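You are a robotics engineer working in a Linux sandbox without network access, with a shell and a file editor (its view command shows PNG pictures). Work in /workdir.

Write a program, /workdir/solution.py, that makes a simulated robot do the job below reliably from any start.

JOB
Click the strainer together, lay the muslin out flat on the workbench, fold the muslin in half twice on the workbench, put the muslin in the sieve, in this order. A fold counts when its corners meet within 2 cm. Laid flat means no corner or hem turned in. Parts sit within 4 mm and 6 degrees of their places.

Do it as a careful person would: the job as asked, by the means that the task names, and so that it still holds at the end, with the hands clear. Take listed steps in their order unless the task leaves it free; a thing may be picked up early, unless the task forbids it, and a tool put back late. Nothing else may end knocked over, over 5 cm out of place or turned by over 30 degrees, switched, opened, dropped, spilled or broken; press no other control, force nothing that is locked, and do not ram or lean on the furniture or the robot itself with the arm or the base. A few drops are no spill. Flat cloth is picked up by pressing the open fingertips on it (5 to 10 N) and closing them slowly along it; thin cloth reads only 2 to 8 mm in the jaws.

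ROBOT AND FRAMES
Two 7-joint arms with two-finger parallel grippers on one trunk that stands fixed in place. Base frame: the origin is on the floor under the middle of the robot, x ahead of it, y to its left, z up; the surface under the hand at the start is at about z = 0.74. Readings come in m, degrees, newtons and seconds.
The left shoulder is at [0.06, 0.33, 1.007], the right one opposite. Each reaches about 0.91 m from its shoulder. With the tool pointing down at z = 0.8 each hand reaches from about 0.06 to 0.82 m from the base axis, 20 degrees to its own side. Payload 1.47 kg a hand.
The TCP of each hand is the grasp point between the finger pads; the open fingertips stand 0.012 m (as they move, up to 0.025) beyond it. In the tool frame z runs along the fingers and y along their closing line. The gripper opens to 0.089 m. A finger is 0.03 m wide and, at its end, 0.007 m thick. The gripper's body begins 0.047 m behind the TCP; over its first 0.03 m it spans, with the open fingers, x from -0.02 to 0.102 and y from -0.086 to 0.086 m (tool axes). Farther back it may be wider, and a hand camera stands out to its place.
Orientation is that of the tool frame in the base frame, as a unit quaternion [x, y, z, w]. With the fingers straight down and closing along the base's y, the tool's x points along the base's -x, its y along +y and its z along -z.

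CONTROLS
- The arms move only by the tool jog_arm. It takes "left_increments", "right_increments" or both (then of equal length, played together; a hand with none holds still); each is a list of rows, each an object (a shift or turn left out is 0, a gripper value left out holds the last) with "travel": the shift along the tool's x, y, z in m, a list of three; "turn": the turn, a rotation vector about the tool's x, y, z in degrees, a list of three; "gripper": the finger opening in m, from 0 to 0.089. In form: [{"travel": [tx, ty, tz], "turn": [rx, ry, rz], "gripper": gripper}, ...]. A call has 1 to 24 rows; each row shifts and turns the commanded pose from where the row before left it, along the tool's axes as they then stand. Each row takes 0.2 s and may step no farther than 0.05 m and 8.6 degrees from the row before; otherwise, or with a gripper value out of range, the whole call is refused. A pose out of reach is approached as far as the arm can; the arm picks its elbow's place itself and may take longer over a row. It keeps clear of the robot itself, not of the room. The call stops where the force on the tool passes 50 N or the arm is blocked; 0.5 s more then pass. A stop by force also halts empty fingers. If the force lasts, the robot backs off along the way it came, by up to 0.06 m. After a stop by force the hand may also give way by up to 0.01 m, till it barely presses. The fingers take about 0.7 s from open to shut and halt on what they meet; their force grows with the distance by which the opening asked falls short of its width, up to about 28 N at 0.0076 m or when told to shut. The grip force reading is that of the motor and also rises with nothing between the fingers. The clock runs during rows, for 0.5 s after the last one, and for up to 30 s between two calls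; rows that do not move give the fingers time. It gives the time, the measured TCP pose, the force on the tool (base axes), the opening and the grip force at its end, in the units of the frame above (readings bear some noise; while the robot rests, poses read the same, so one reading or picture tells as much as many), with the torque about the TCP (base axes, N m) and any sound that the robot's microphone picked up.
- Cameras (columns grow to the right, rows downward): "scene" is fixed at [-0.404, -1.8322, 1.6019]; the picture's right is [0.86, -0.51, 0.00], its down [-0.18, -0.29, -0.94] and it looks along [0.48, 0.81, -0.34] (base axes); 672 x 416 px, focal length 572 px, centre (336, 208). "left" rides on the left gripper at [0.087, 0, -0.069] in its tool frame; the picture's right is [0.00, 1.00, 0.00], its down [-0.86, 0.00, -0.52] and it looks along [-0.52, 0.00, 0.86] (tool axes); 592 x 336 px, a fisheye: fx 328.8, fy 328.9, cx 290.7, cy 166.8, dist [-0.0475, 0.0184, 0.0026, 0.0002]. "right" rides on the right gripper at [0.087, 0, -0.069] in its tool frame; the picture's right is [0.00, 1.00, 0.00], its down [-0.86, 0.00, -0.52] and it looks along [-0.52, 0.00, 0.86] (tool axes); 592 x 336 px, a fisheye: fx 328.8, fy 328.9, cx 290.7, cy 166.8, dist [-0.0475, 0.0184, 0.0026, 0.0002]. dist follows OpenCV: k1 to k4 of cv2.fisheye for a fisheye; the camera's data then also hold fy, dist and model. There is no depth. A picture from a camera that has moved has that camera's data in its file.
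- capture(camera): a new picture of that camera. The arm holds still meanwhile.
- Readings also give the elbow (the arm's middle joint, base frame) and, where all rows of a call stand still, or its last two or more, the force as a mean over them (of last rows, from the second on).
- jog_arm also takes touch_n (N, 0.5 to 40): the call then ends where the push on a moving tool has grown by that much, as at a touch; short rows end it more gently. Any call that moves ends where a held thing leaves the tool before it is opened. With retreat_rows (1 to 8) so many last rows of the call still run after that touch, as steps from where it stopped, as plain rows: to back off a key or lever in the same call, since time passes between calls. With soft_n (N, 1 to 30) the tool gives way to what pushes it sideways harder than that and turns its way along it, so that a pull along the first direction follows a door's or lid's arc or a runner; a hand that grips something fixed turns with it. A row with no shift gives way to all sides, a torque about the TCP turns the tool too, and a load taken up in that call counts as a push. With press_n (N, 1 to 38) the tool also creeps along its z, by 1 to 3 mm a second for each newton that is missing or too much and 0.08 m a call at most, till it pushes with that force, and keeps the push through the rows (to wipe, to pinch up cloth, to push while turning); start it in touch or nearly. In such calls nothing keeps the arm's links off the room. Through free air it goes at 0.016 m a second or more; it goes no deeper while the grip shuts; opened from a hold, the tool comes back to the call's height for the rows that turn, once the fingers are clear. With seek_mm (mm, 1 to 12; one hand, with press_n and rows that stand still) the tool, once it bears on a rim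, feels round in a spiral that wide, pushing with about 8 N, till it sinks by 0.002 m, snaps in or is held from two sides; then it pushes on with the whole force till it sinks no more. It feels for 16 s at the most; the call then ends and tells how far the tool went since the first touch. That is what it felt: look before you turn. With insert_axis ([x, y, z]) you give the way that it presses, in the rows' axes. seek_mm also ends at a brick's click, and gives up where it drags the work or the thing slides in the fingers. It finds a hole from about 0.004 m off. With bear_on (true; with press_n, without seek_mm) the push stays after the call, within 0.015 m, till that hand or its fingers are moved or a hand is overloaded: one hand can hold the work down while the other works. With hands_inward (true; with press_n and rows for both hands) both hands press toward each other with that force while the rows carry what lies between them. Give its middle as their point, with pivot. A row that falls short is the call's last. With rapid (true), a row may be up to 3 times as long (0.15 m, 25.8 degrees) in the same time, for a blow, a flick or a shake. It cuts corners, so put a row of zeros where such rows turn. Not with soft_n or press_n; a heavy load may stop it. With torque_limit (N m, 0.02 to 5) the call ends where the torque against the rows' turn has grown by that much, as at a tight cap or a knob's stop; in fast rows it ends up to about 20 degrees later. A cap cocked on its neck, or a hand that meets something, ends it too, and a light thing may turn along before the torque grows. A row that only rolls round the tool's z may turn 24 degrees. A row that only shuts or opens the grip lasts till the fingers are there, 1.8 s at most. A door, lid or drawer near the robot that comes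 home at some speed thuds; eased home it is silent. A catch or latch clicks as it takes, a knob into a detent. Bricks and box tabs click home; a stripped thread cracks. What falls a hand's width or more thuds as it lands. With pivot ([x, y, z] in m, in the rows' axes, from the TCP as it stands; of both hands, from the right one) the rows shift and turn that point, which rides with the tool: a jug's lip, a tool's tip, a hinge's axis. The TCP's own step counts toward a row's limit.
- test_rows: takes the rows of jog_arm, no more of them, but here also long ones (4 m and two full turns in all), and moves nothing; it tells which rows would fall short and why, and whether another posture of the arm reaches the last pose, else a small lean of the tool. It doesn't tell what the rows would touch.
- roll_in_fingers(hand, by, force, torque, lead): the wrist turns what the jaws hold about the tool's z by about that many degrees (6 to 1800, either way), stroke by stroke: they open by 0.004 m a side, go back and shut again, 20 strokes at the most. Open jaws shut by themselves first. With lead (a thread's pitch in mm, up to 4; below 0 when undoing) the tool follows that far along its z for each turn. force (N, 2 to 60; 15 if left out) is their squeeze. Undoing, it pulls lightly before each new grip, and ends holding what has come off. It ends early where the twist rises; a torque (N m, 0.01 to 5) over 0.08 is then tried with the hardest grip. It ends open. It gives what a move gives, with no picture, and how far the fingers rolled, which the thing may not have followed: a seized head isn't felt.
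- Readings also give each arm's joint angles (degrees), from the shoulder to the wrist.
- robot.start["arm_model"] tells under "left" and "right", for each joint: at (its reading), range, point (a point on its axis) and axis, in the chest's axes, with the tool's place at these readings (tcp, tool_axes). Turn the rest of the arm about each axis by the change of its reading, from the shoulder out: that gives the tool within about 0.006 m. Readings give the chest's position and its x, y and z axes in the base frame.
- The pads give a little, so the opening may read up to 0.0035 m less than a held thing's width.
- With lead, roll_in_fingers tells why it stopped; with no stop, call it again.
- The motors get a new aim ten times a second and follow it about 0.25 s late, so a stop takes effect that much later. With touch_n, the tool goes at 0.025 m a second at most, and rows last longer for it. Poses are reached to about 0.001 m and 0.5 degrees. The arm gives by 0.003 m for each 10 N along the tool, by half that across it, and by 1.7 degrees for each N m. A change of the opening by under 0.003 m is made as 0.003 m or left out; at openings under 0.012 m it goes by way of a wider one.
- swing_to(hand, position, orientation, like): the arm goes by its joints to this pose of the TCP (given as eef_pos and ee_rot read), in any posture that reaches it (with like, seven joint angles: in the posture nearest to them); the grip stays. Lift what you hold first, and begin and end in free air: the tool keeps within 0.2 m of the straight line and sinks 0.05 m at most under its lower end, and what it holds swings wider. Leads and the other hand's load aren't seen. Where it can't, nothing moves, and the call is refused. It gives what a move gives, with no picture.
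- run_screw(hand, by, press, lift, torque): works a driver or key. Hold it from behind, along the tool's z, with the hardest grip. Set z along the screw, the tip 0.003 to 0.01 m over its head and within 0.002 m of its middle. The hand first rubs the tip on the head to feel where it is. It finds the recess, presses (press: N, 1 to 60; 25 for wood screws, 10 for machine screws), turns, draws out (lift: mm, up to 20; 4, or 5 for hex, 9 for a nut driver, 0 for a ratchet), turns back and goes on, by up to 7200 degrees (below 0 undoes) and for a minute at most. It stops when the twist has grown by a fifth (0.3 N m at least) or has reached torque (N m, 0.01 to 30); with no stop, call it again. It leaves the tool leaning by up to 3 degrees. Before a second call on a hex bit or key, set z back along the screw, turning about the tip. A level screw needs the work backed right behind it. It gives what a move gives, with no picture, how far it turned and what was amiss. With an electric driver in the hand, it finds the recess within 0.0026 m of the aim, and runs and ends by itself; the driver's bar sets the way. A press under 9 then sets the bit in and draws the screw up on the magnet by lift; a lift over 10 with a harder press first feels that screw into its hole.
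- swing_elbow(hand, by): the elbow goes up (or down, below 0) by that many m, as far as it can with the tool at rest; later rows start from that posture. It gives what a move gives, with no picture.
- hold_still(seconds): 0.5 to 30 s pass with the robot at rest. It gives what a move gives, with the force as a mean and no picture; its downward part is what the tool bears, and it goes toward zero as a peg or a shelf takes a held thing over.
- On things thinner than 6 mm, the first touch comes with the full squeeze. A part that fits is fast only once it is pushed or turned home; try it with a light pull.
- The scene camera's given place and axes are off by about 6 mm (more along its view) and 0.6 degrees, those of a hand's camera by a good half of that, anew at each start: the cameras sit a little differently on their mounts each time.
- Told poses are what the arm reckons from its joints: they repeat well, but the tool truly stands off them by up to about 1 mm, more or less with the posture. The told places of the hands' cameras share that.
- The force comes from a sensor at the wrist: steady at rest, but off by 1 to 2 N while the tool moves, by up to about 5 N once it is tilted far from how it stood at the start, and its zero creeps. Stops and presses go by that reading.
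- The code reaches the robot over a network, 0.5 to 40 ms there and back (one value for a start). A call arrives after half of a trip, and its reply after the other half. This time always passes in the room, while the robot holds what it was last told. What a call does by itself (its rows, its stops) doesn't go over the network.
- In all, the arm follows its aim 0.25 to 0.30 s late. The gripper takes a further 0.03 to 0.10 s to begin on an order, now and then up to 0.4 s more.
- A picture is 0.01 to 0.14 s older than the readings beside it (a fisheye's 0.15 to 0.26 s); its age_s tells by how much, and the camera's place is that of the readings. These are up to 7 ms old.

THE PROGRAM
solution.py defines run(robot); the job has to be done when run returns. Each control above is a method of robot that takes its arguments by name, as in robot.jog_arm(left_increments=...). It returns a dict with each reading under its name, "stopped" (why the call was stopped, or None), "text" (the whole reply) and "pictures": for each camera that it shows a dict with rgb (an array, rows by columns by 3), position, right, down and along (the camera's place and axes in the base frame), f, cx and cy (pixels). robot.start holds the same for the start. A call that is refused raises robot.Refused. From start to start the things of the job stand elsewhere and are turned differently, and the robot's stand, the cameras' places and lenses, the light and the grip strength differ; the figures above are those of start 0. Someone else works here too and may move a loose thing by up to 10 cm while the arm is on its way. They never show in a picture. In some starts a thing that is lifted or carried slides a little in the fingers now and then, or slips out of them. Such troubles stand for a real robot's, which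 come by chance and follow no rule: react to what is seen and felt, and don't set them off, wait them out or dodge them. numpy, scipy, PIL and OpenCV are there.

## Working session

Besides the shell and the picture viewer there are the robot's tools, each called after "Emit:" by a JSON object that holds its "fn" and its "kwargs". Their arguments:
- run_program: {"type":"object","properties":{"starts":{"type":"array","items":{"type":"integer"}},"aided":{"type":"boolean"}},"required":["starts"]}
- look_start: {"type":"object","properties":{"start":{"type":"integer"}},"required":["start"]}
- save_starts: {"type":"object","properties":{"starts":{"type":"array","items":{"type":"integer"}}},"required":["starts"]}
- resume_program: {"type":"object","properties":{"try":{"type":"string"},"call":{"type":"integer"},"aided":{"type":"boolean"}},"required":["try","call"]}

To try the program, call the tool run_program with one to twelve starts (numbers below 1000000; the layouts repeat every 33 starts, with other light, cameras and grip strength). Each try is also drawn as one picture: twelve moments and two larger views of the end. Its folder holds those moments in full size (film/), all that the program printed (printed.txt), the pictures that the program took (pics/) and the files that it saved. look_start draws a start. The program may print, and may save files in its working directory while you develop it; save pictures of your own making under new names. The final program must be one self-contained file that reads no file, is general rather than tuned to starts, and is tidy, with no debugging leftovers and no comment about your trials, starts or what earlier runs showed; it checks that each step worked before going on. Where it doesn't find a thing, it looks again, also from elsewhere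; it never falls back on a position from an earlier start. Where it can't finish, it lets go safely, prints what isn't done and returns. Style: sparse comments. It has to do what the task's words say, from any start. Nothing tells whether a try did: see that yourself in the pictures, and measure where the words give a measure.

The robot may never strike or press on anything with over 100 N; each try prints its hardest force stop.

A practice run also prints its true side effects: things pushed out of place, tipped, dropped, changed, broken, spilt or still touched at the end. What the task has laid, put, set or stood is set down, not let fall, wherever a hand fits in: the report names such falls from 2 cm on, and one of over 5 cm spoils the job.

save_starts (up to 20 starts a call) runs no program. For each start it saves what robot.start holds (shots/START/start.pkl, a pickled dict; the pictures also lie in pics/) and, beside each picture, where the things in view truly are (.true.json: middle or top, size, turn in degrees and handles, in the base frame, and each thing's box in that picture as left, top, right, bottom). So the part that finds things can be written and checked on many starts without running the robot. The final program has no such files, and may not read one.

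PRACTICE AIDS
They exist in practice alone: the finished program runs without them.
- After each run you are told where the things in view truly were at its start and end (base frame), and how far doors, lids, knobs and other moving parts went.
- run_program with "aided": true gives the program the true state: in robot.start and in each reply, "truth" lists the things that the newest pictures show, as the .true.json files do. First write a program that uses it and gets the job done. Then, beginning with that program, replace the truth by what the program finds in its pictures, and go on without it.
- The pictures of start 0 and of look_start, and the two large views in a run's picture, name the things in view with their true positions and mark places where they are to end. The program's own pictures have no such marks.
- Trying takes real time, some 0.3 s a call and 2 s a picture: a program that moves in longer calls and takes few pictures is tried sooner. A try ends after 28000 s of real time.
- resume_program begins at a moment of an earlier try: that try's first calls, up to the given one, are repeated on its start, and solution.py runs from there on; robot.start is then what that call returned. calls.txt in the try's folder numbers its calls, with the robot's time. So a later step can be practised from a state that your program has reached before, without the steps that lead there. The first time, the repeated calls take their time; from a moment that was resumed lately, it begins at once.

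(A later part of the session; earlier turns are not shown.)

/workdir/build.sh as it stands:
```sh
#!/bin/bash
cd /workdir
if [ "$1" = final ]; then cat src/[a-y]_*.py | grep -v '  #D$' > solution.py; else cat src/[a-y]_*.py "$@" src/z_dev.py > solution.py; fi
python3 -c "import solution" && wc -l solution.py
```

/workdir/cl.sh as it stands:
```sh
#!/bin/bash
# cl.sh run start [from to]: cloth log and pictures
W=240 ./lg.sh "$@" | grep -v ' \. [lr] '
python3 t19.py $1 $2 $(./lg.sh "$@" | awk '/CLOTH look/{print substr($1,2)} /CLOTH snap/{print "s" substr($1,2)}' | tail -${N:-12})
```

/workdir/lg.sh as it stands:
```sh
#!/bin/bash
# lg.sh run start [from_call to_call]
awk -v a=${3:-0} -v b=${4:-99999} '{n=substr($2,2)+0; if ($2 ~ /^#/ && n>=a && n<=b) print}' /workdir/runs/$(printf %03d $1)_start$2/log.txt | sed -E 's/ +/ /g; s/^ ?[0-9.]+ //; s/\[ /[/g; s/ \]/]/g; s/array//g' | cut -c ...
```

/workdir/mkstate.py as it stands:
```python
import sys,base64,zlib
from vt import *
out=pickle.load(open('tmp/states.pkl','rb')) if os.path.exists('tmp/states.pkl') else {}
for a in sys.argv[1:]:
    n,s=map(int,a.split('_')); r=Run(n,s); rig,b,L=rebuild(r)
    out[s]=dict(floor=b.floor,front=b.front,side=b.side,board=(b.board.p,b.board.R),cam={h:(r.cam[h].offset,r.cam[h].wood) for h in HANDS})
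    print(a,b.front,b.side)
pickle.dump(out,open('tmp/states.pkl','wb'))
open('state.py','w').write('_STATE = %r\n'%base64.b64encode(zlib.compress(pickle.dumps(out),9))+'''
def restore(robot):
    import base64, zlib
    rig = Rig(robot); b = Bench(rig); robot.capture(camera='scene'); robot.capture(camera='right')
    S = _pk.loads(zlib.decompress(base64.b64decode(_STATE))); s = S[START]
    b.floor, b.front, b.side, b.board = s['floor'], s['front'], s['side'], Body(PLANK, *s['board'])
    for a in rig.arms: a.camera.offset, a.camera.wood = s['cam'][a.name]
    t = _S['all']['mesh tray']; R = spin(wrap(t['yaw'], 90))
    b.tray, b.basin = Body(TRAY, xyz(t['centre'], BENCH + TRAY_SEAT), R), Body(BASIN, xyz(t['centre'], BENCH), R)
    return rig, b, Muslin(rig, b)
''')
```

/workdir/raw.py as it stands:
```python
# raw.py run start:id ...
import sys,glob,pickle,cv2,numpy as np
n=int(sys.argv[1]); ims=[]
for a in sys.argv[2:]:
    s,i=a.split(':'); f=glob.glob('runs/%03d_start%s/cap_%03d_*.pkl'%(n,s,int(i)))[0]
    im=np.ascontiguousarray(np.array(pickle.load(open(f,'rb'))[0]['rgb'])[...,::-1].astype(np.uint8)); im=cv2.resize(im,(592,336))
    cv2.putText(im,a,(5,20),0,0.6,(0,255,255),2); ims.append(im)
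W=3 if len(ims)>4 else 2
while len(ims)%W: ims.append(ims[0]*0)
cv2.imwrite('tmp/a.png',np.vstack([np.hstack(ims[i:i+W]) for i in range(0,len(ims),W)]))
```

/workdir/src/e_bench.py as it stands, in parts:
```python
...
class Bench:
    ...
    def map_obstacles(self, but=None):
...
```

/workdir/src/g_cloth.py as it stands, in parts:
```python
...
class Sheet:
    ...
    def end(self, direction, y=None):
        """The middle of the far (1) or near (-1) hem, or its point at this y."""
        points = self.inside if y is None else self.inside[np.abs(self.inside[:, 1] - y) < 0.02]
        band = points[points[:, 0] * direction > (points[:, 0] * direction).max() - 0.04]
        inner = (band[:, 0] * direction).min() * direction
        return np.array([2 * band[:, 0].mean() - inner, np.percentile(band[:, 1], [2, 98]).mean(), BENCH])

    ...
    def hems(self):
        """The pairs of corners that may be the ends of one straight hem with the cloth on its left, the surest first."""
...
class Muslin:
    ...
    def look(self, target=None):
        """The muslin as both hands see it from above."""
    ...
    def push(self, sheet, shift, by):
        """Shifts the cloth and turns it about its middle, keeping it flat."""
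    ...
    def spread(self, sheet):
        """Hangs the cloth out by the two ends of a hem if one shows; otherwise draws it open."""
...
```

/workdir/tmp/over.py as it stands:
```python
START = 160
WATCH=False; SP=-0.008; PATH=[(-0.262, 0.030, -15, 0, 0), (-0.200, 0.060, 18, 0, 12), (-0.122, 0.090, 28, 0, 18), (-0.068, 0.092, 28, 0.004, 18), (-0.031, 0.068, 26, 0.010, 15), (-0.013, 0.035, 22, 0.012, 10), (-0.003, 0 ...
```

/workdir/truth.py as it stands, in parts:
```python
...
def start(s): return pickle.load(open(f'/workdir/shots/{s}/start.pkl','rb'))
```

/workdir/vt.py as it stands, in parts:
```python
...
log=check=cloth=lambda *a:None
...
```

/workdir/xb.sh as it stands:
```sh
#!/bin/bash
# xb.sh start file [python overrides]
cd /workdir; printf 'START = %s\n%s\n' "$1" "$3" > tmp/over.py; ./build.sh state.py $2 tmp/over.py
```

```bash
cd /workdir && for s in 1059 1092 1125 1158 1042 1075 1108 1141; do echo == $s; W=200 ./lg.sh 88 $s 38 130 | grep "free\|CLOTH\|draped\|PRINT" | sed 's/top.*//'; done
```

```text
== 1059
#38 draped 3639 108
#41 free 0.002
#42 CLOTH snap [[804, -224, 741], [767, -337, 741], [704, -437, 764], [586, -199, 776]] 
#44 CLOTH snap [[804, -224, 741], [767, -337, 741], [692, -438, 765], [565, -199, 798]] 
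#54 CLOTH snap [[804, -224, 741], [767, -337, 741], [691, -438, 765], [552, -226, 771]] 
#63 CLOTH snap [[805, -223, 741], [767, -337, 741], [688, -438, 766], [564, -198, 741]] 
#75 draped 0 0
#109 refit [0.3551 0.3579 0.757] 0 1.73 free [0.3551 0.3579 0.7586] 0 1.8
== 1092
#38 draped 3565 95
#41 free 0.0027
#42 CLOTH snap [[804, -224, 741], [767, -337, 741], [710, -437, 762], [587, -194, 776]] 
#44 CLOTH snap [[804, -224, 741], [767, -337, 741], [691, -438, 765], [586, -192, 776]] 
#54 CLOTH snap [[807, -224, 741], [777, -334, 741], [689, -439, 765], [550, -240, 766]] 
#63 CLOTH snap [[807, -224, 741], [777, -334, 741], [689, -439, 766], [559, -209, 742]] 
#75 draped 0 0
#81 PRINT trying again: the fingers met the basin
#129 refit [0.3555 0.357 0.757] 0 1.65 free [0.3555 0.3572 0.7599] 0 1.8
== 1125
#38 draped 3603 118
#41 free 0.001
#42 CLOTH snap [[804, -223, 741], [767, -337, 741], [709, -437, 763], [585, -187, 777]] 
#45 CLOTH snap [[805, -223, 741], [767, -337, 741], [710, -437, 763], [585, -185, 777]] 
#55 CLOTH snap [[805, -223, 741], [767, -337, 741], [671, -441, 763], [553, -190, 750]] 
#64 CLOTH snap [[805, -223, 741], [767, -337, 741], [670, -439, 765], [573, -195, 750]] 
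#76 draped 3116 18
#76 PRINT trying again: the muslin still hangs on the basin
#88 draped 3120 34
#91 free 0.0028
#92 CLOTH snap [[805, -223, 741], [767, -337, 741], [671, -439, 765], [574, -236, 745]] 
#94 CLOTH snap [[805, -223, 741], [767, -337, 741], [671, -439, 765], [567, -238, 788]] 
#105 CLOTH snap [[805, -223, 741], [767, -337, 741], [671, -439, 765], [567, -238, 788]] 
#114 CLOTH snap [[805, -223, 741], [767, -337, 741], [670, -439, 765], [581, -221, 741]] 
#126 draped 0 0
== 1158
#38 draped 3634 101
#41 free 0.0077
#42 CLOTH snap [[803, -224, 741], [767, -337, 741], [709, -437, 763], [587, -204, 782]] 
#44 CLOTH snap [[803, -224, 741], [767, -337, 741], [704, -436, 765], [580, -206, 813]] 
#54 CLOTH snap [[803, -224, 741], [767, -337, 741], [700, -437, 765], [573, -204, 799]] 
#63 CLOTH snap [[804, -224, 741], [767, -337, 741], [701, -437, 765], [587, -203, 771]] 
#75 draped 0 0
#109 refit [0.3556 0.3582 0.757] 0 1.62 free [0.3557 0.3576 0.7603] 0 1.83
== 1042
#38 draped 3725 475
#41 free 0.0019
#42 CLOTH snap [[803, -274, 741], [767, -387, 741], [694, -487, 766], [590, -280, 756]] 
#44 CLOTH snap [[803, -274, 741], [767, -387, 741], [685, -487, 766], [591, -299, 747]] 
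#54 CLOTH snap [[803, -274, 741], [767, -387, 741], [683, -487, 767], [582, -311, 743]] 
#63 CLOTH snap [[804, -274, 741], [767, -387, 741], [696, -495, 746], [606, -319, 741]] 
#75 draped 0 0
#110 refit [0.3612 0.4173 0.757] 0 1.53 free [0.3612 0.417 0.7595] 0 1.75
== 1075
#38 draped 3756 473
#41 free 0.0024
#42 CLOTH snap [[803, -274, 741], [767, -387, 741], [669, -482, 768], [591, -278, 752]] 
#44 CLOTH snap [[804, -274, 741], [767, -387, 741], [655, -480, 768], [600, -303, 741]] 
#54 CLOTH snap [[804, -273, 741], [767, -387, 741], [654, -480, 767], [584, -303, 741]] 
#63 CLOTH snap [[807, -271, 741], [767, -387, 741], [661, -481, 769], [594, -273, 745]] 
#75 draped 0 0
#110 refit [0.3607 0.4174 0.757] 0 1.65 free [0.3607 0.4173 0.7597] 0 1.8
== 1108
#38 draped 3697 505
#41 free 0.0084
#42 CLOTH snap [[803, -274, 741], [767, -387, 741], [702, -486, 765], [590, -280, 756]] 
#44 CLOTH snap [[803, -274, 741], [767, -387, 741], [689, -486, 768], [599, -305, 741]] 
#54 CLOTH snap [[803, -274, 741], [767, -387, 741], [689, -486, 768], [599, -305, 741]] 
#63 CLOTH snap [[805, -273, 741], [767, -387, 741], [693, -487, 767], [611, -316, 741]] 
#75 draped 0 0
#110 refit [0.3617 0.417 0.757] 0 1.66 free [0.3617 0.4173 0.7593] 0 1.85
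#117 PRINT trying again: s
== 1141
#38 draped 3744 463
#41 free 0.0019
#42 CLOTH snap [[803, -274, 741], [767, -387, 741], [686, -487, 766], [590, -280, 757]] 
#44 CLOTH snap [[803, -274, 741], [767, -387, 741], [673, -486, 768], [593, -298, 747]] 
#54 CLOTH snap [[803, -274, 741], [767, -387, 741], [672, -486, 767], [586, -307, 742]] 
#63 CLOTH snap [[804, -274, 741], [767, -387, 741], [691, -495, 746], [596, -277, 742]] 
#75 draped 0 0
#110 refit [0.3613 0.4182 0.757] 0 1.63 free [0.3615 0.4181 0.7602] 0 1.82
```

```bash
cd /workdir && python3 raw.py 88 1141:17 1141:42 1141:54 1141:63 1042:63 1108:63 1059:17 1059:54 1059:63 1125:45 1125:64 1125:114
```

```text
(no output)
```

View /workdir/tmp/a.png

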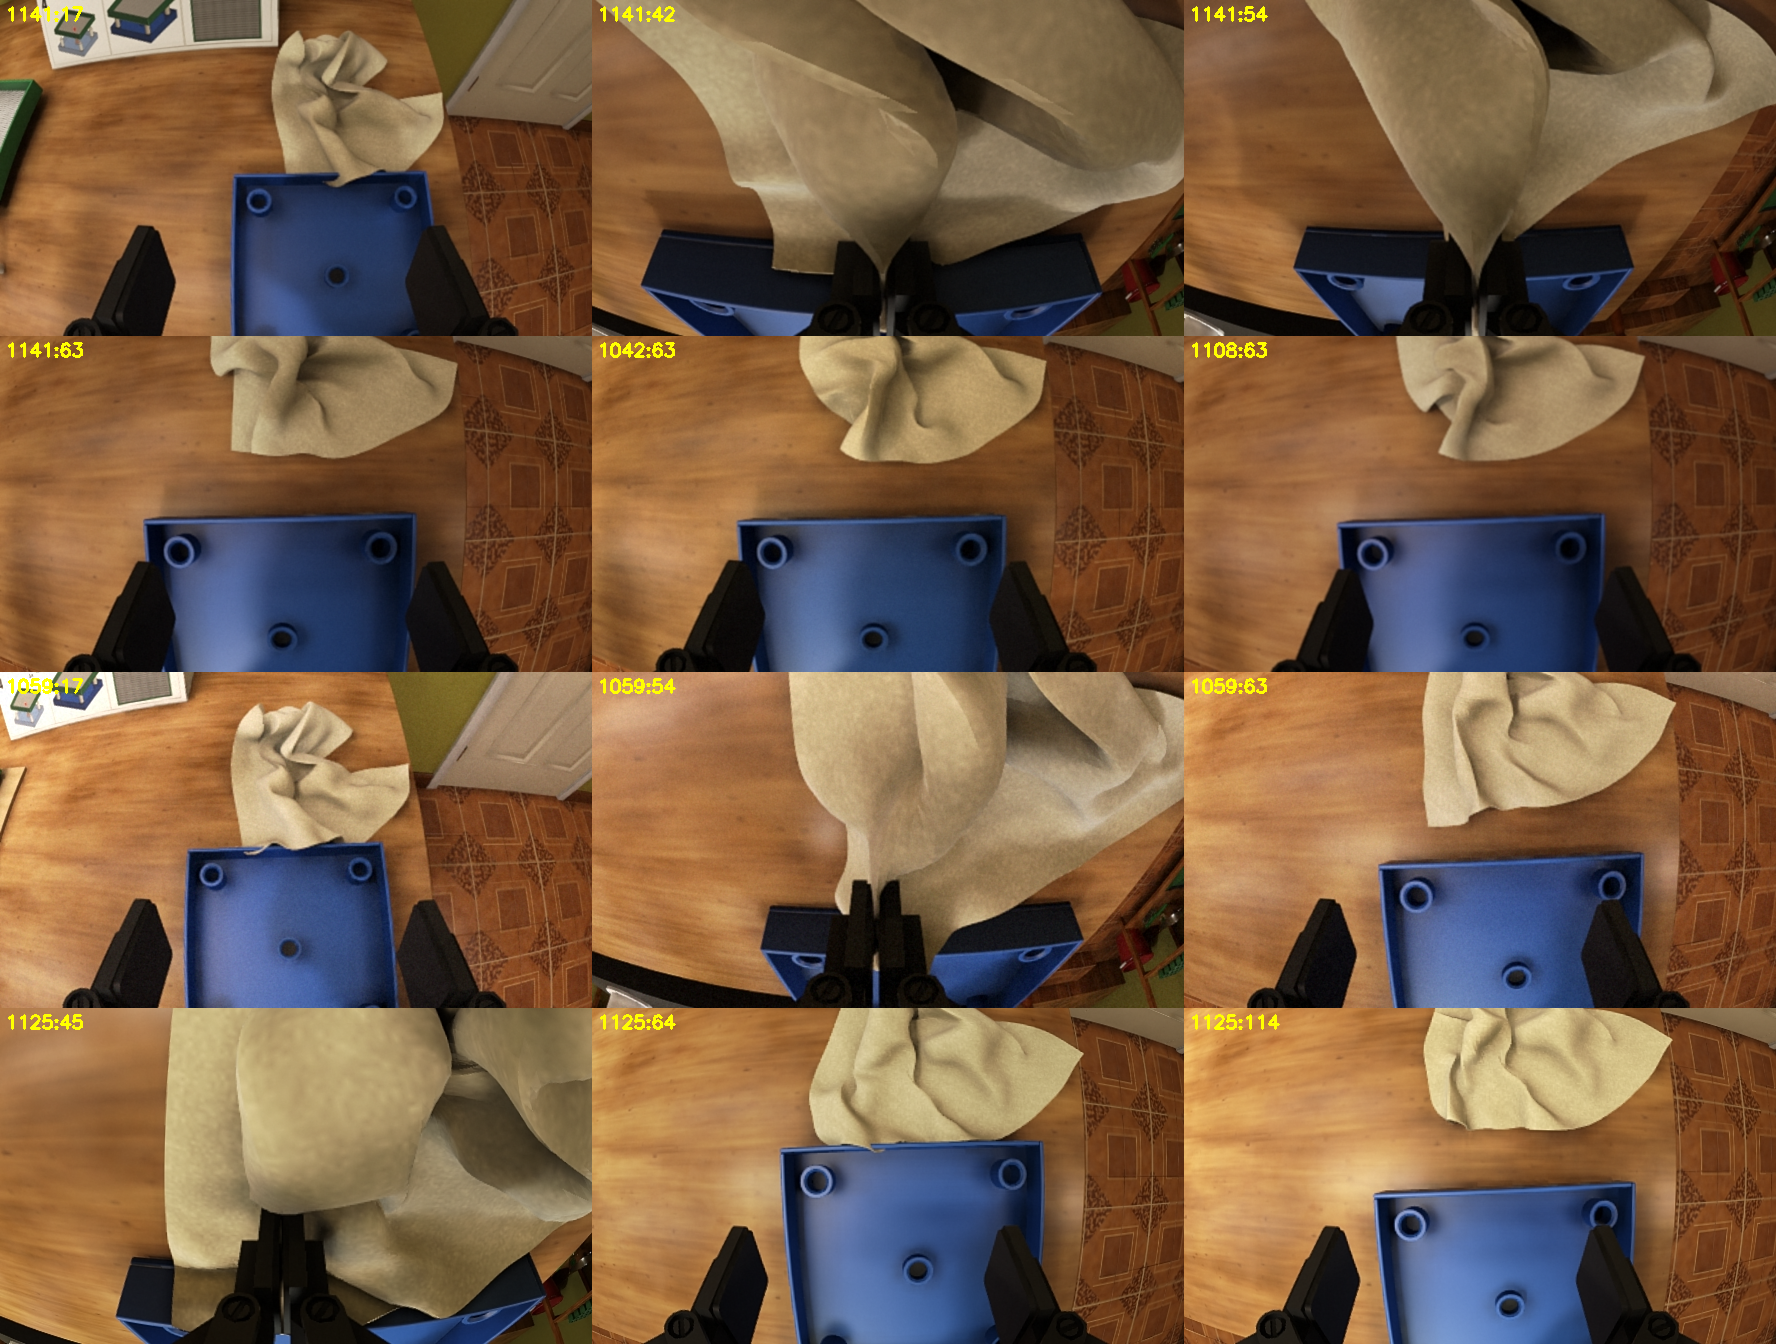

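```bash
cd /workdir && python3 mkstate.py 88_1141 88_1042 88_1108 88_1125; cat t19.py; ls x*.py; sed -n 582,586p runs/088_start1141/calls.txt | cut -c1-150; W=220 ./lg.sh 88 1125 | grep "CLOTH\|PRINT\|STATE\|hem \|taut\|corners" | sed 's/ top.*//' | awk '/STATE/{f=1} f' | head -30
```

```text
88_1141 0.33004019774868726 -0.4982138822141531
88_1042 0.3298873250547548 -0.498474789860493
88_1108 0.3317281113040936 -0.49874832451147133
88_1125 0.3273163649930384 -0.44761458350603184
# top views of cloth looks:  t19.py run start id_of_right_picture...   (s<id> = scene picture, r<id> raw)
import sys
from vt import *
n,s=map(int,sys.argv[1:3]); r=Run.__new__(Run)
r.d=sorted(glob.glob('/workdir/runs/%03d_start%d'%(n,s)))[0]; r.cam={h:Camera() for h in HANDS}
r.files={int(os.path.basename(f).split('_')[1]):f for f in glob.glob(r.d+'/cap_*.pkl')}
ims=[]; P=400
for a in sys.argv[3:]:
    if a[0] in 'sr':
        p,st=pickle.load(open(r.files[int(a[1:])],'rb')); im=np.array(p['rgb'])[...,::-1].astype(np.uint8)
        im=im[40:340,200:500] if a[0]=='s' else im[:,128:464]
        ims.append(label(cv2.resize(im,(P,P),interpolation=cv2.INTER_CUBIC),a)); continue
    v=r.view(int(a)); t=[t for t in v.truth if t['name']=='muslin']
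    c=np.array(t[0]['centre']) if t else v.pose()[0]+v.pose()[1][:,2]*(v.pose()[0][2]-BENCH)/-v.pose()[1][2,2]
    k=0.46/P; ij=np.moveaxis(np.mgrid[:P,:P],0,-1); uv=v.project(xyz(c[:2]-(ij-P/2)*k,BENCH+0.002)).astype(np.float32)
    im=cv2.remap(v.rgb[...,::-1].astype(np.uint8),uv[...,0],uv[...,1],cv2.INTER_CUBIC)
    for i,q in enumerate(t[0]['own_corners'] if t else []):
        x,y=((c[:2]-q[:2])/k+P/2).astype(int)[::-1]; cv2.circle(im,(int(x),int(y)),2,(0,0,255),-1); cv2.putText(im,str(i),(int(x)+4,int(y)),0,0.4,(255,0,0),1)
    ims.append(label(im,a))
W=min(len(ims),4 if len(ims)!=6 and len(ims)!=5 else 3)
while len(ims)%W: ims.append(ims[0]*0)
cv2.imwrite('tmp/a.png',np.vstack([np.hstack(ims[i:i+W]) for i in range(0,len(ims),W)]))
x1.py
x2.py
x3.py
x4.py
x5.py
x6.py
x7.py
x8.py
x9.py
582 953.5 s hold_still
583 953.5 s capture
584 953.6 s capture
585 957.9 s jog_arm
586 959.4 s jog_arm
#350 STATE None
#350 corners [([796, -214], -135, 0.13), ([778, -360], 98, 0.11), ([672, -438], 105, 0.1), ([808, -312], 173, 0.33), ([576, -228], -21, 0.35)]
#350 hem [0.672 -0.438 0.74] [0.796 -0.214 0.74] 151.03233935393598 1.7567841241497442
#362 CLOTH look [0.587 0.01] [0.313 0.308] yaw 86.8 area 0.562 [57. 3. 159. 29.] [[703, -30, 741], [740, -81, 741], [424, -137, 741], [488, 160, 741]]
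#362 STATE None
#362 corners [([426, -134], 40, 0.04), ([736, -82], 172, 0.09), ([500, 172], -100, 0.25)]
#362 hem [0.426 -0.134 0.74] [0.736 -0.082 0.74] 99.52225500992517 0.2726980184131034
#362 hem [0.736 -0.082 0.74] [0.5 0.172 0.74] -137.10379694685105 0.4836315273982323
#372 taut 0.15639999999999998
#373 CLOTH snap [[543, -23, 867], [574, -204, 1094], [529, 8, 863], [575, 180, 1069]]
#381 CLOTH look [0.43 -0.012] [0.352 0.192] yaw -90.0 area 0.343 [0. 123. 0. 120.] [[518, -22, 741], [313, -184, 692], [529, -1, 741], [329, 166, 714]]
#392 CLOTH look [0.46 -0.016] [0.372 0.252] yaw -90.0 area 0.452 [6. 126. 0. 129.] [[583, -23, 741], [328, -194, 752], [590, -4, 741], [327, 152, 741]]
#403 CLOTH look [0.453 -0.025] [0.313 0.268] yaw 44.4 area 0.430 [44. 186. 9. 26.] [[648, -24, 741], [390, -193, 752], [654, -5, 741], [392, 152, 741]]
#403 STATE None
#403 corners [([396, -190], 31, 0.31), ([652, -4], -170, 0.04), ([454, 158], -79, 0.04), ([418, 122], -22, 0.21)]
#403 hem [0.418 0.122 0.74] [0.396 -0.19 0.74] -4.033411072770207 0.7396782733659335
#417 CLOTH before scoop [[564, 21, 741], [320, -163, 752], [570, 40, 741], [321, 182, 726]]
#424 CLOTH snap [[556, 21, 741], [322, -168, 756], [562, 41, 741], [315, 201, 727]]
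#428 taut 0.15735
#429 CLOTH snap [[593, 19, 875], [574, -187, 1106], [574, 36, 868], [536, 194, 1047]]
#437 CLOTH look [0.41 0.035] [0.269 0.256] yaw -42.9 area 0.424 [145. 9. 15. 10.] [[586, 24, 741], [355, -179, 750], [590, 43, 741], [386, 199, 741]]
#442 CLOTH look [0.403 0.046] [0.292 0.255] yaw -44.1 area 0.427 [163. 20. 12. 11.] [[586, 24, 741], [355, -179, 750], [590, 43, 741], [386, 199, 741]]
#442 STATE None
#442 corners [([424, -136], 91, 0.08), ([370, 222], -67, 0.13), ([588, 42], -170, 0.11), ([382, -108], 33, 0.26)]
#442 hem [0.37 0.222 0.74] [0.382 -0.108 0.74] 2.0825652797308862 0.45308916995069126
#456 CLOTH before scoop [[536, -41, 741], [309, -221, 702], [541, -23, 741], [328, 140, 722]]
#463 CLOTH snap [[522, -43, 741], [290, -182, 702], [531, -25, 741], [333, 154, 749]]
#467 taut 0.15655
#468 CLOTH snap [[577, -41, 916], [593, -243, 1039], [563, -42, 890], [581, 173, 1095]]
#476 CLOTH look [0.366 -0.04] [0.32 0.291] yaw -41.1 area 0.462 [202. 7. 13. 15.] [[554, -42, 742], [406, -244, 756], [573, -44, 741], [357, 166, 741]]
```

```bash
cd /workdir && cat > mos.py <<'E'
# mos.py run:start:id,id ...
import sys,subprocess,cv2,numpy as np
ims=[]
for a in sys.argv[1:]:
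    n,s,ids=a.split(':')
    for i in ids.split(','):
        subprocess.run(['python3','t19.py',n,s,i]); im=cv2.imread('tmp/a.png'); cv2.putText(im,s,(300,20),0,0.6,(0,255,255),2); ims.append(im)
W=min(4,len(ims))
while len(ims)%W: ims.append(ims[0]*0)
cv2.imwrite('tmp/a.png',np.vstack([np.hstack(ims[i:i+W]) for i in range(0,len(ims),W)]))
E
python3 mos.py 88:1125:350,362 88:1042:349,361 88:1108:351,363 88:1075:297,309
cat > x10.py <<'E'
MODE = 'one'
def run(robot):
    rig, b, m = restore(robot)
    sheet = m.look()
    b.map_obstacles()
    for h in sheet.hems(): log('hem', h.start.p, h.end.p, h.askew, h.doubt)
    hem = sheet.hems()[0]
    m.push(sheet, m.place + [0.02, 0, 0] - sheet.inside.mean(0), -hem.askew)
    sheet = m.look()
    for h in sheet.hems(): log('hem', h.start.p, h.end.p, h.askew, h.doubt)
    m.spread(sheet)
    m.look()
E
./xb.sh 1125 x10.py
```

```text
1989 solution.py
```

View /workdir/tmp/a.png

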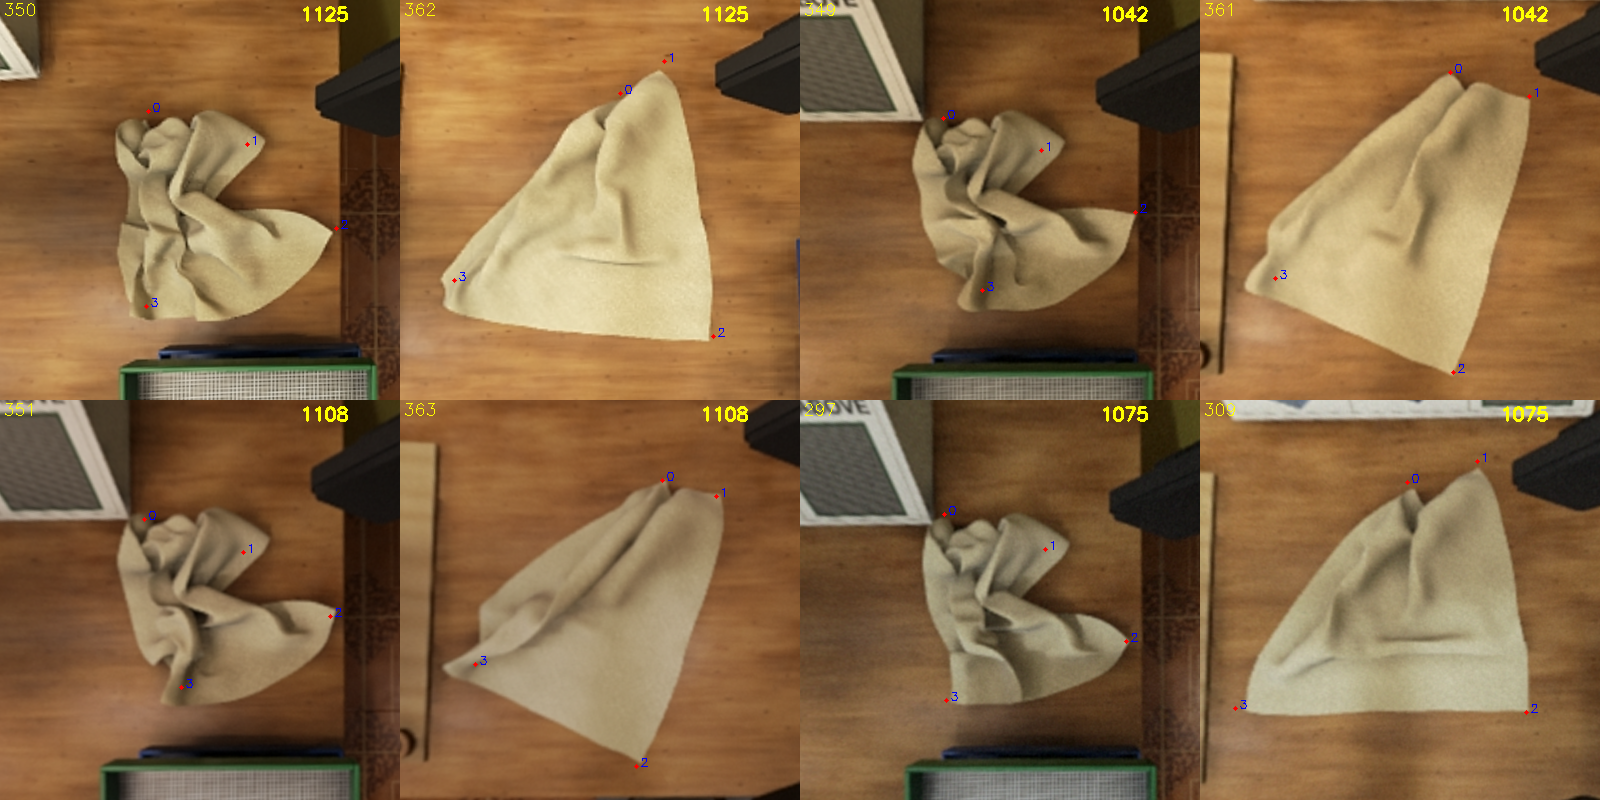

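Emit:
{"fn": "resume_program", "kwargs": {"try": "088_start1125", "call": 362, "aided": true}}

```text
start 1125: the program ran to its end; ended at 681 s after 37 calls; force stops 0; side effects: none; picture: runs/089_start1125/film.png
truly, at the start (base frame, m): catch basin middle [0.479, -0.273, 0.758], turned -87.0 degrees; mesh tray middle [0.651, 0.402, 0.773], turned 78.0 degrees; drain plug middle [0.355, 0.357, 0.757], turned -61.0 degrees; stand leg middle [0.456, 0.464, 0.79], turned 0.0 degrees; stand leg middle [0.359, 0.22, 0.781], turned 165.0 degrees; stand leg middle [0.51, 0.236, 0.79], turned 153.0 degrees; stand leg middle [0.356, 0.44, 0.751], turned -93.0 degrees; muslin middle [0.71, -0.287, 0.761], its own corners [[0.803, -0.225, 0.741], [0.767, -0.337, 0.741], [0.716, -0.436, 0.758], [0.587, -0.213, 0.766]], 34% lying open; workbench top [0.73, 0.3, 0.74], turned -90.0 degrees; sieve top [0.651, 0.402, 0.767], turned 78.0 degrees; strainer board middle [0.576, 0.352, 0.751], turned -94.0 degrees
truly, at the end (base frame, m): catch basin middle [0.438, -0.353, 0.758], turned -87.0 degrees; mesh tray middle [0.438, -0.352, 0.84], turned 3.0 degrees; stand leg middle [0.352, -0.275, 0.787], turned -43.0 degrees; stand leg middle [0.523, -0.432, 0.787], turned 153.0 degrees; stand leg middle [0.36, -0.439, 0.787], turned 110.0 degrees; stand leg middle [0.516, -0.268, 0.787], turned 71.0 degrees; muslin middle [0.369, -0.014, 0.74], its own corners [[0.524, -0.008, 0.742], [0.328, -0.173, 0.679], [0.515, -0.04, 0.742], [0.335, 0.162, 0.699]], 44% lying open; workbench top [0.73, 0.3, 0.74], turned -90.0 degrees; sieve top [0.438, -0.352, 0.835], turned -87.0 degrees; strainer board middle [0.576, 0.352, 0.751], turned -94.0 degrees
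```

```bash
cd /workdir; ./cl.sh 89 1125 | sed 's/ top.*//'
```

```text
#7 CLOTH look [0.585 0.013] [0.313 0.31] yaw 87.4 area 0.573 [54. 2. 158. 26.] [[703, -30, 741], [740, -81, 741], [424, -137, 741], [488, 160, 741]]
#7 hem [0.466 0.17 0.74] [0.424 -0.134 0.74] -7.866068372896848 0.36693065293311505
#7 hem [0.424 -0.134 0.74] [0.736 -0.08 0.74] 99.81930063875791 0.25542863244035385
#18 CLOTH look [0.575 0.022] [0.316 0.306] yaw -90.0 area 0.571 [29. 160. 2. 59.] [[692, -13, 741], [733, -60, 741], [425, -139, 741], [473, 167, 741]]
#18 hem [0.424 -0.136 0.74] [0.728 -0.06 0.74] 104.03624346792645 0.33883849325185
#18 hem [0.728 -0.06 0.74] [0.484 0.18 0.74] -134.52649194126508 0.546277939635331
#18 hem [0.484 0.18 0.74] [0.424 -0.136 0.74] -10.750966993188058 1.534255174200402
#18 corners [([424, -136], 46, 0.03), ([728, -60], 173, 0.16), ([484, 180], -103, 0.28)]
#18 hem [0.424 -0.136 0.74] [0.728 -0.06 0.74] 104.03624346792645 0.33883849325185
#18 hem [0.728 -0.06 0.74] [0.484 0.18 0.74] -134.52649194126508 0.546277939635331
#28 taut 0.1568
#29 CLOTH snap [[555, -10, 868], [546, -183, 1103], [532, -39, 881], [580, 174, 1079]]
#37 CLOTH look [0.424 -0.002] [0.348 0.188] yaw -90.0 area 0.336 [0. 124. 0. 115.] [[524, -8, 742], [328, -173, 679], [515, -40, 742], [335, 162, 699]]
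#37 END wall 141 cpu 1
```

View /workdir/tmp/a.png

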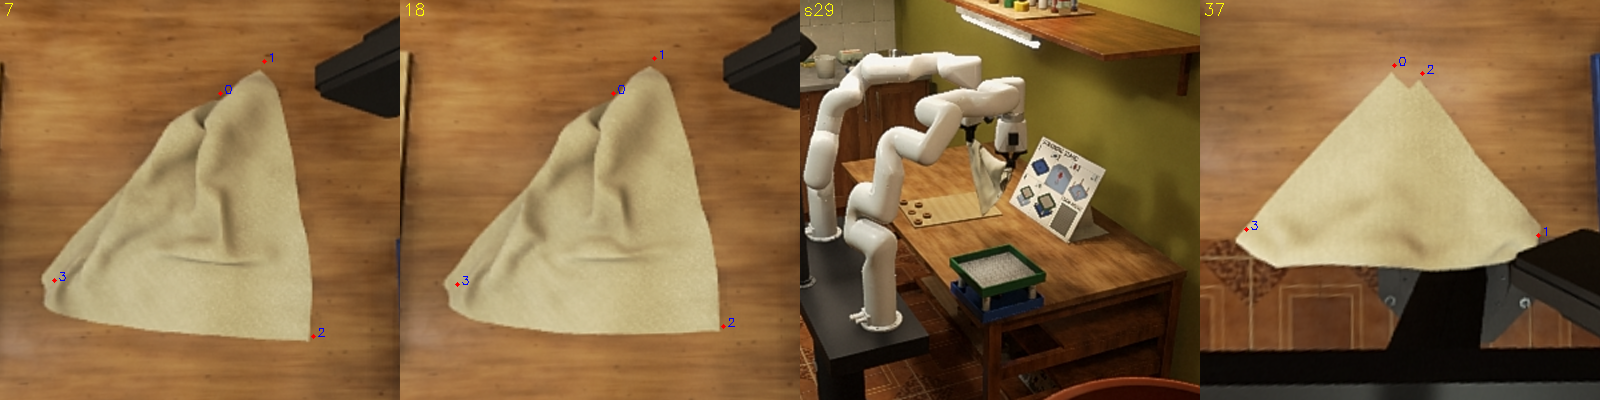

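```bash
cd /workdir && cat > x10.py <<'E'
MODE = 'one'
def run(robot):
    rig, b, m = restore(robot)
    sheet = m.look()
    b.map_obstacles()
    hem = min(sheet.hems(), key=lambda h: h.doubt)
    log('turn', hem.askew)
    m.push(sheet, m.place + [0.02, 0, 0] - sheet.inside.mean(0), -hem.askew)
    sheet = m.look()
    for h in sheet.hems(): log('hem', h.start.p, h.end.p, h.askew, h.doubt)
    m.spread(sheet)
    m.look()
E
./xb.sh 1125 x10.py
```

```text
1989 solution.py
```

Emit:
{"fn": "resume_program", "kwargs": {"try": "088_start1125", "call": 362, "aided": true}}

```text
start 1125: the program ran to its end; ended at 707 s after 54 calls; force stops 0; side effects: none; picture: runs/090_start1125/film.png
truly, at the start (base frame, m): catch basin middle [0.479, -0.273, 0.758], turned -87.0 degrees; mesh tray middle [0.651, 0.402, 0.773], turned 78.0 degrees; drain plug middle [0.355, 0.357, 0.757], turned -61.0 degrees; stand leg middle [0.456, 0.464, 0.79], turned 0.0 degrees; stand leg middle [0.359, 0.22, 0.781], turned 165.0 degrees; stand leg middle [0.51, 0.236, 0.79], turned 153.0 degrees; stand leg middle [0.356, 0.44, 0.751], turned -93.0 degrees; muslin middle [0.71, -0.287, 0.761], its own corners [[0.803, -0.225, 0.741], [0.767, -0.337, 0.741], [0.716, -0.436, 0.758], [0.587, -0.213, 0.766]], 34% lying open; workbench top [0.73, 0.3, 0.74], turned -90.0 degrees; sieve top [0.651, 0.402, 0.767], turned 78.0 degrees; strainer board middle [0.576, 0.352, 0.751], turned -94.0 degrees
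truly, at the end (base frame, m): catch basin middle [0.438, -0.353, 0.758], turned -87.0 degrees; mesh tray middle [0.438, -0.352, 0.84], turned 3.0 degrees; stand leg middle [0.352, -0.275, 0.787], turned -43.0 degrees; stand leg middle [0.523, -0.432, 0.787], turned 153.0 degrees; stand leg middle [0.36, -0.439, 0.787], turned 110.0 degrees; stand leg middle [0.516, -0.268, 0.787], turned 71.0 degrees; muslin middle [0.526, -0.007, 0.741], its own corners [[0.696, -0.169, 0.747], [0.362, -0.174, 0.741], [0.355, 0.159, 0.741], [0.672, 0.144, 0.741]], 100% lying open; workbench top [0.73, 0.3, 0.74], turned -90.0 degrees; sieve top [0.438, -0.352, 0.835], turned -87.0 degrees; strainer board middle [0.576, 0.352, 0.751], turned -94.0 degrees
```

```bash
cd /workdir; ./cl.sh 90 1125 | sed 's/ top.*//'
```

```text
#7 CLOTH look [0.588 0.009] [0.313 0.309] yaw 85.6 area 0.573 [62. 3. 156. 19.] [[703, -30, 741], [740, -81, 741], [424, -137, 741], [488, 160, 741]]
#7 turn 99.81930063875791
#20 CLOTH look [0.546 -0.037] [0.303 0.291] yaw -87.9 area 0.555 [3. 23. 85. 72.] [[634, -156, 744], [508, -194, 741], [397, 106, 741], [676, 77, 741]]
#20 hem [0.396 0.106 0.74] [0.506 -0.19 0.74] 20.386154599580834 0.259915416533676
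#20 hem [0.672 0.102 0.74] [0.396 0.106 0.74] -90.83031548625797 0.4625501381706426
#20 hem [0.632 -0.152 0.74] [0.672 0.102 0.74] 171.0505419157911 1.5793433923908182
#20 hem [0.644 -0.1 0.74] [0.672 0.102 0.74] 172.1082975717643 1.9682253881847422
#20 corners [([632, -152], 123, 0.02), ([396, 106], -41, 0.03), ([506, -190], 74, 0.1), ([644, -100], -163, 0.25), ([672, 102], -125, 0.23)]
#20 hem [0.396 0.106 0.74] [0.506 -0.19 0.74] 20.386154599580834 0.259915416533676
#34 CLOTH before scoop [[621, -151, 746], [316, -160, 738], [317, 153, 739], [630, 106, 741]]
#41 CLOTH snap [[622, -151, 746], [322, -160, 756], [320, 148, 763], [626, 110, 741]]
#45 taut 0.15289999999999998
#46 CLOTH snap [[579, -168, 771], [578, -174, 1105], [577, 163, 1111], [565, 142, 784]]
#54 CLOTH look [0.525 -0.004] [0.339 0.336] yaw -88.8 area 1.020 [4. 20. 6. 2.] [[696, -169, 747], [362, -174, 741], [355, 159, 741], [672, 144, 741]]
#54 END wall 148 cpu 1
```

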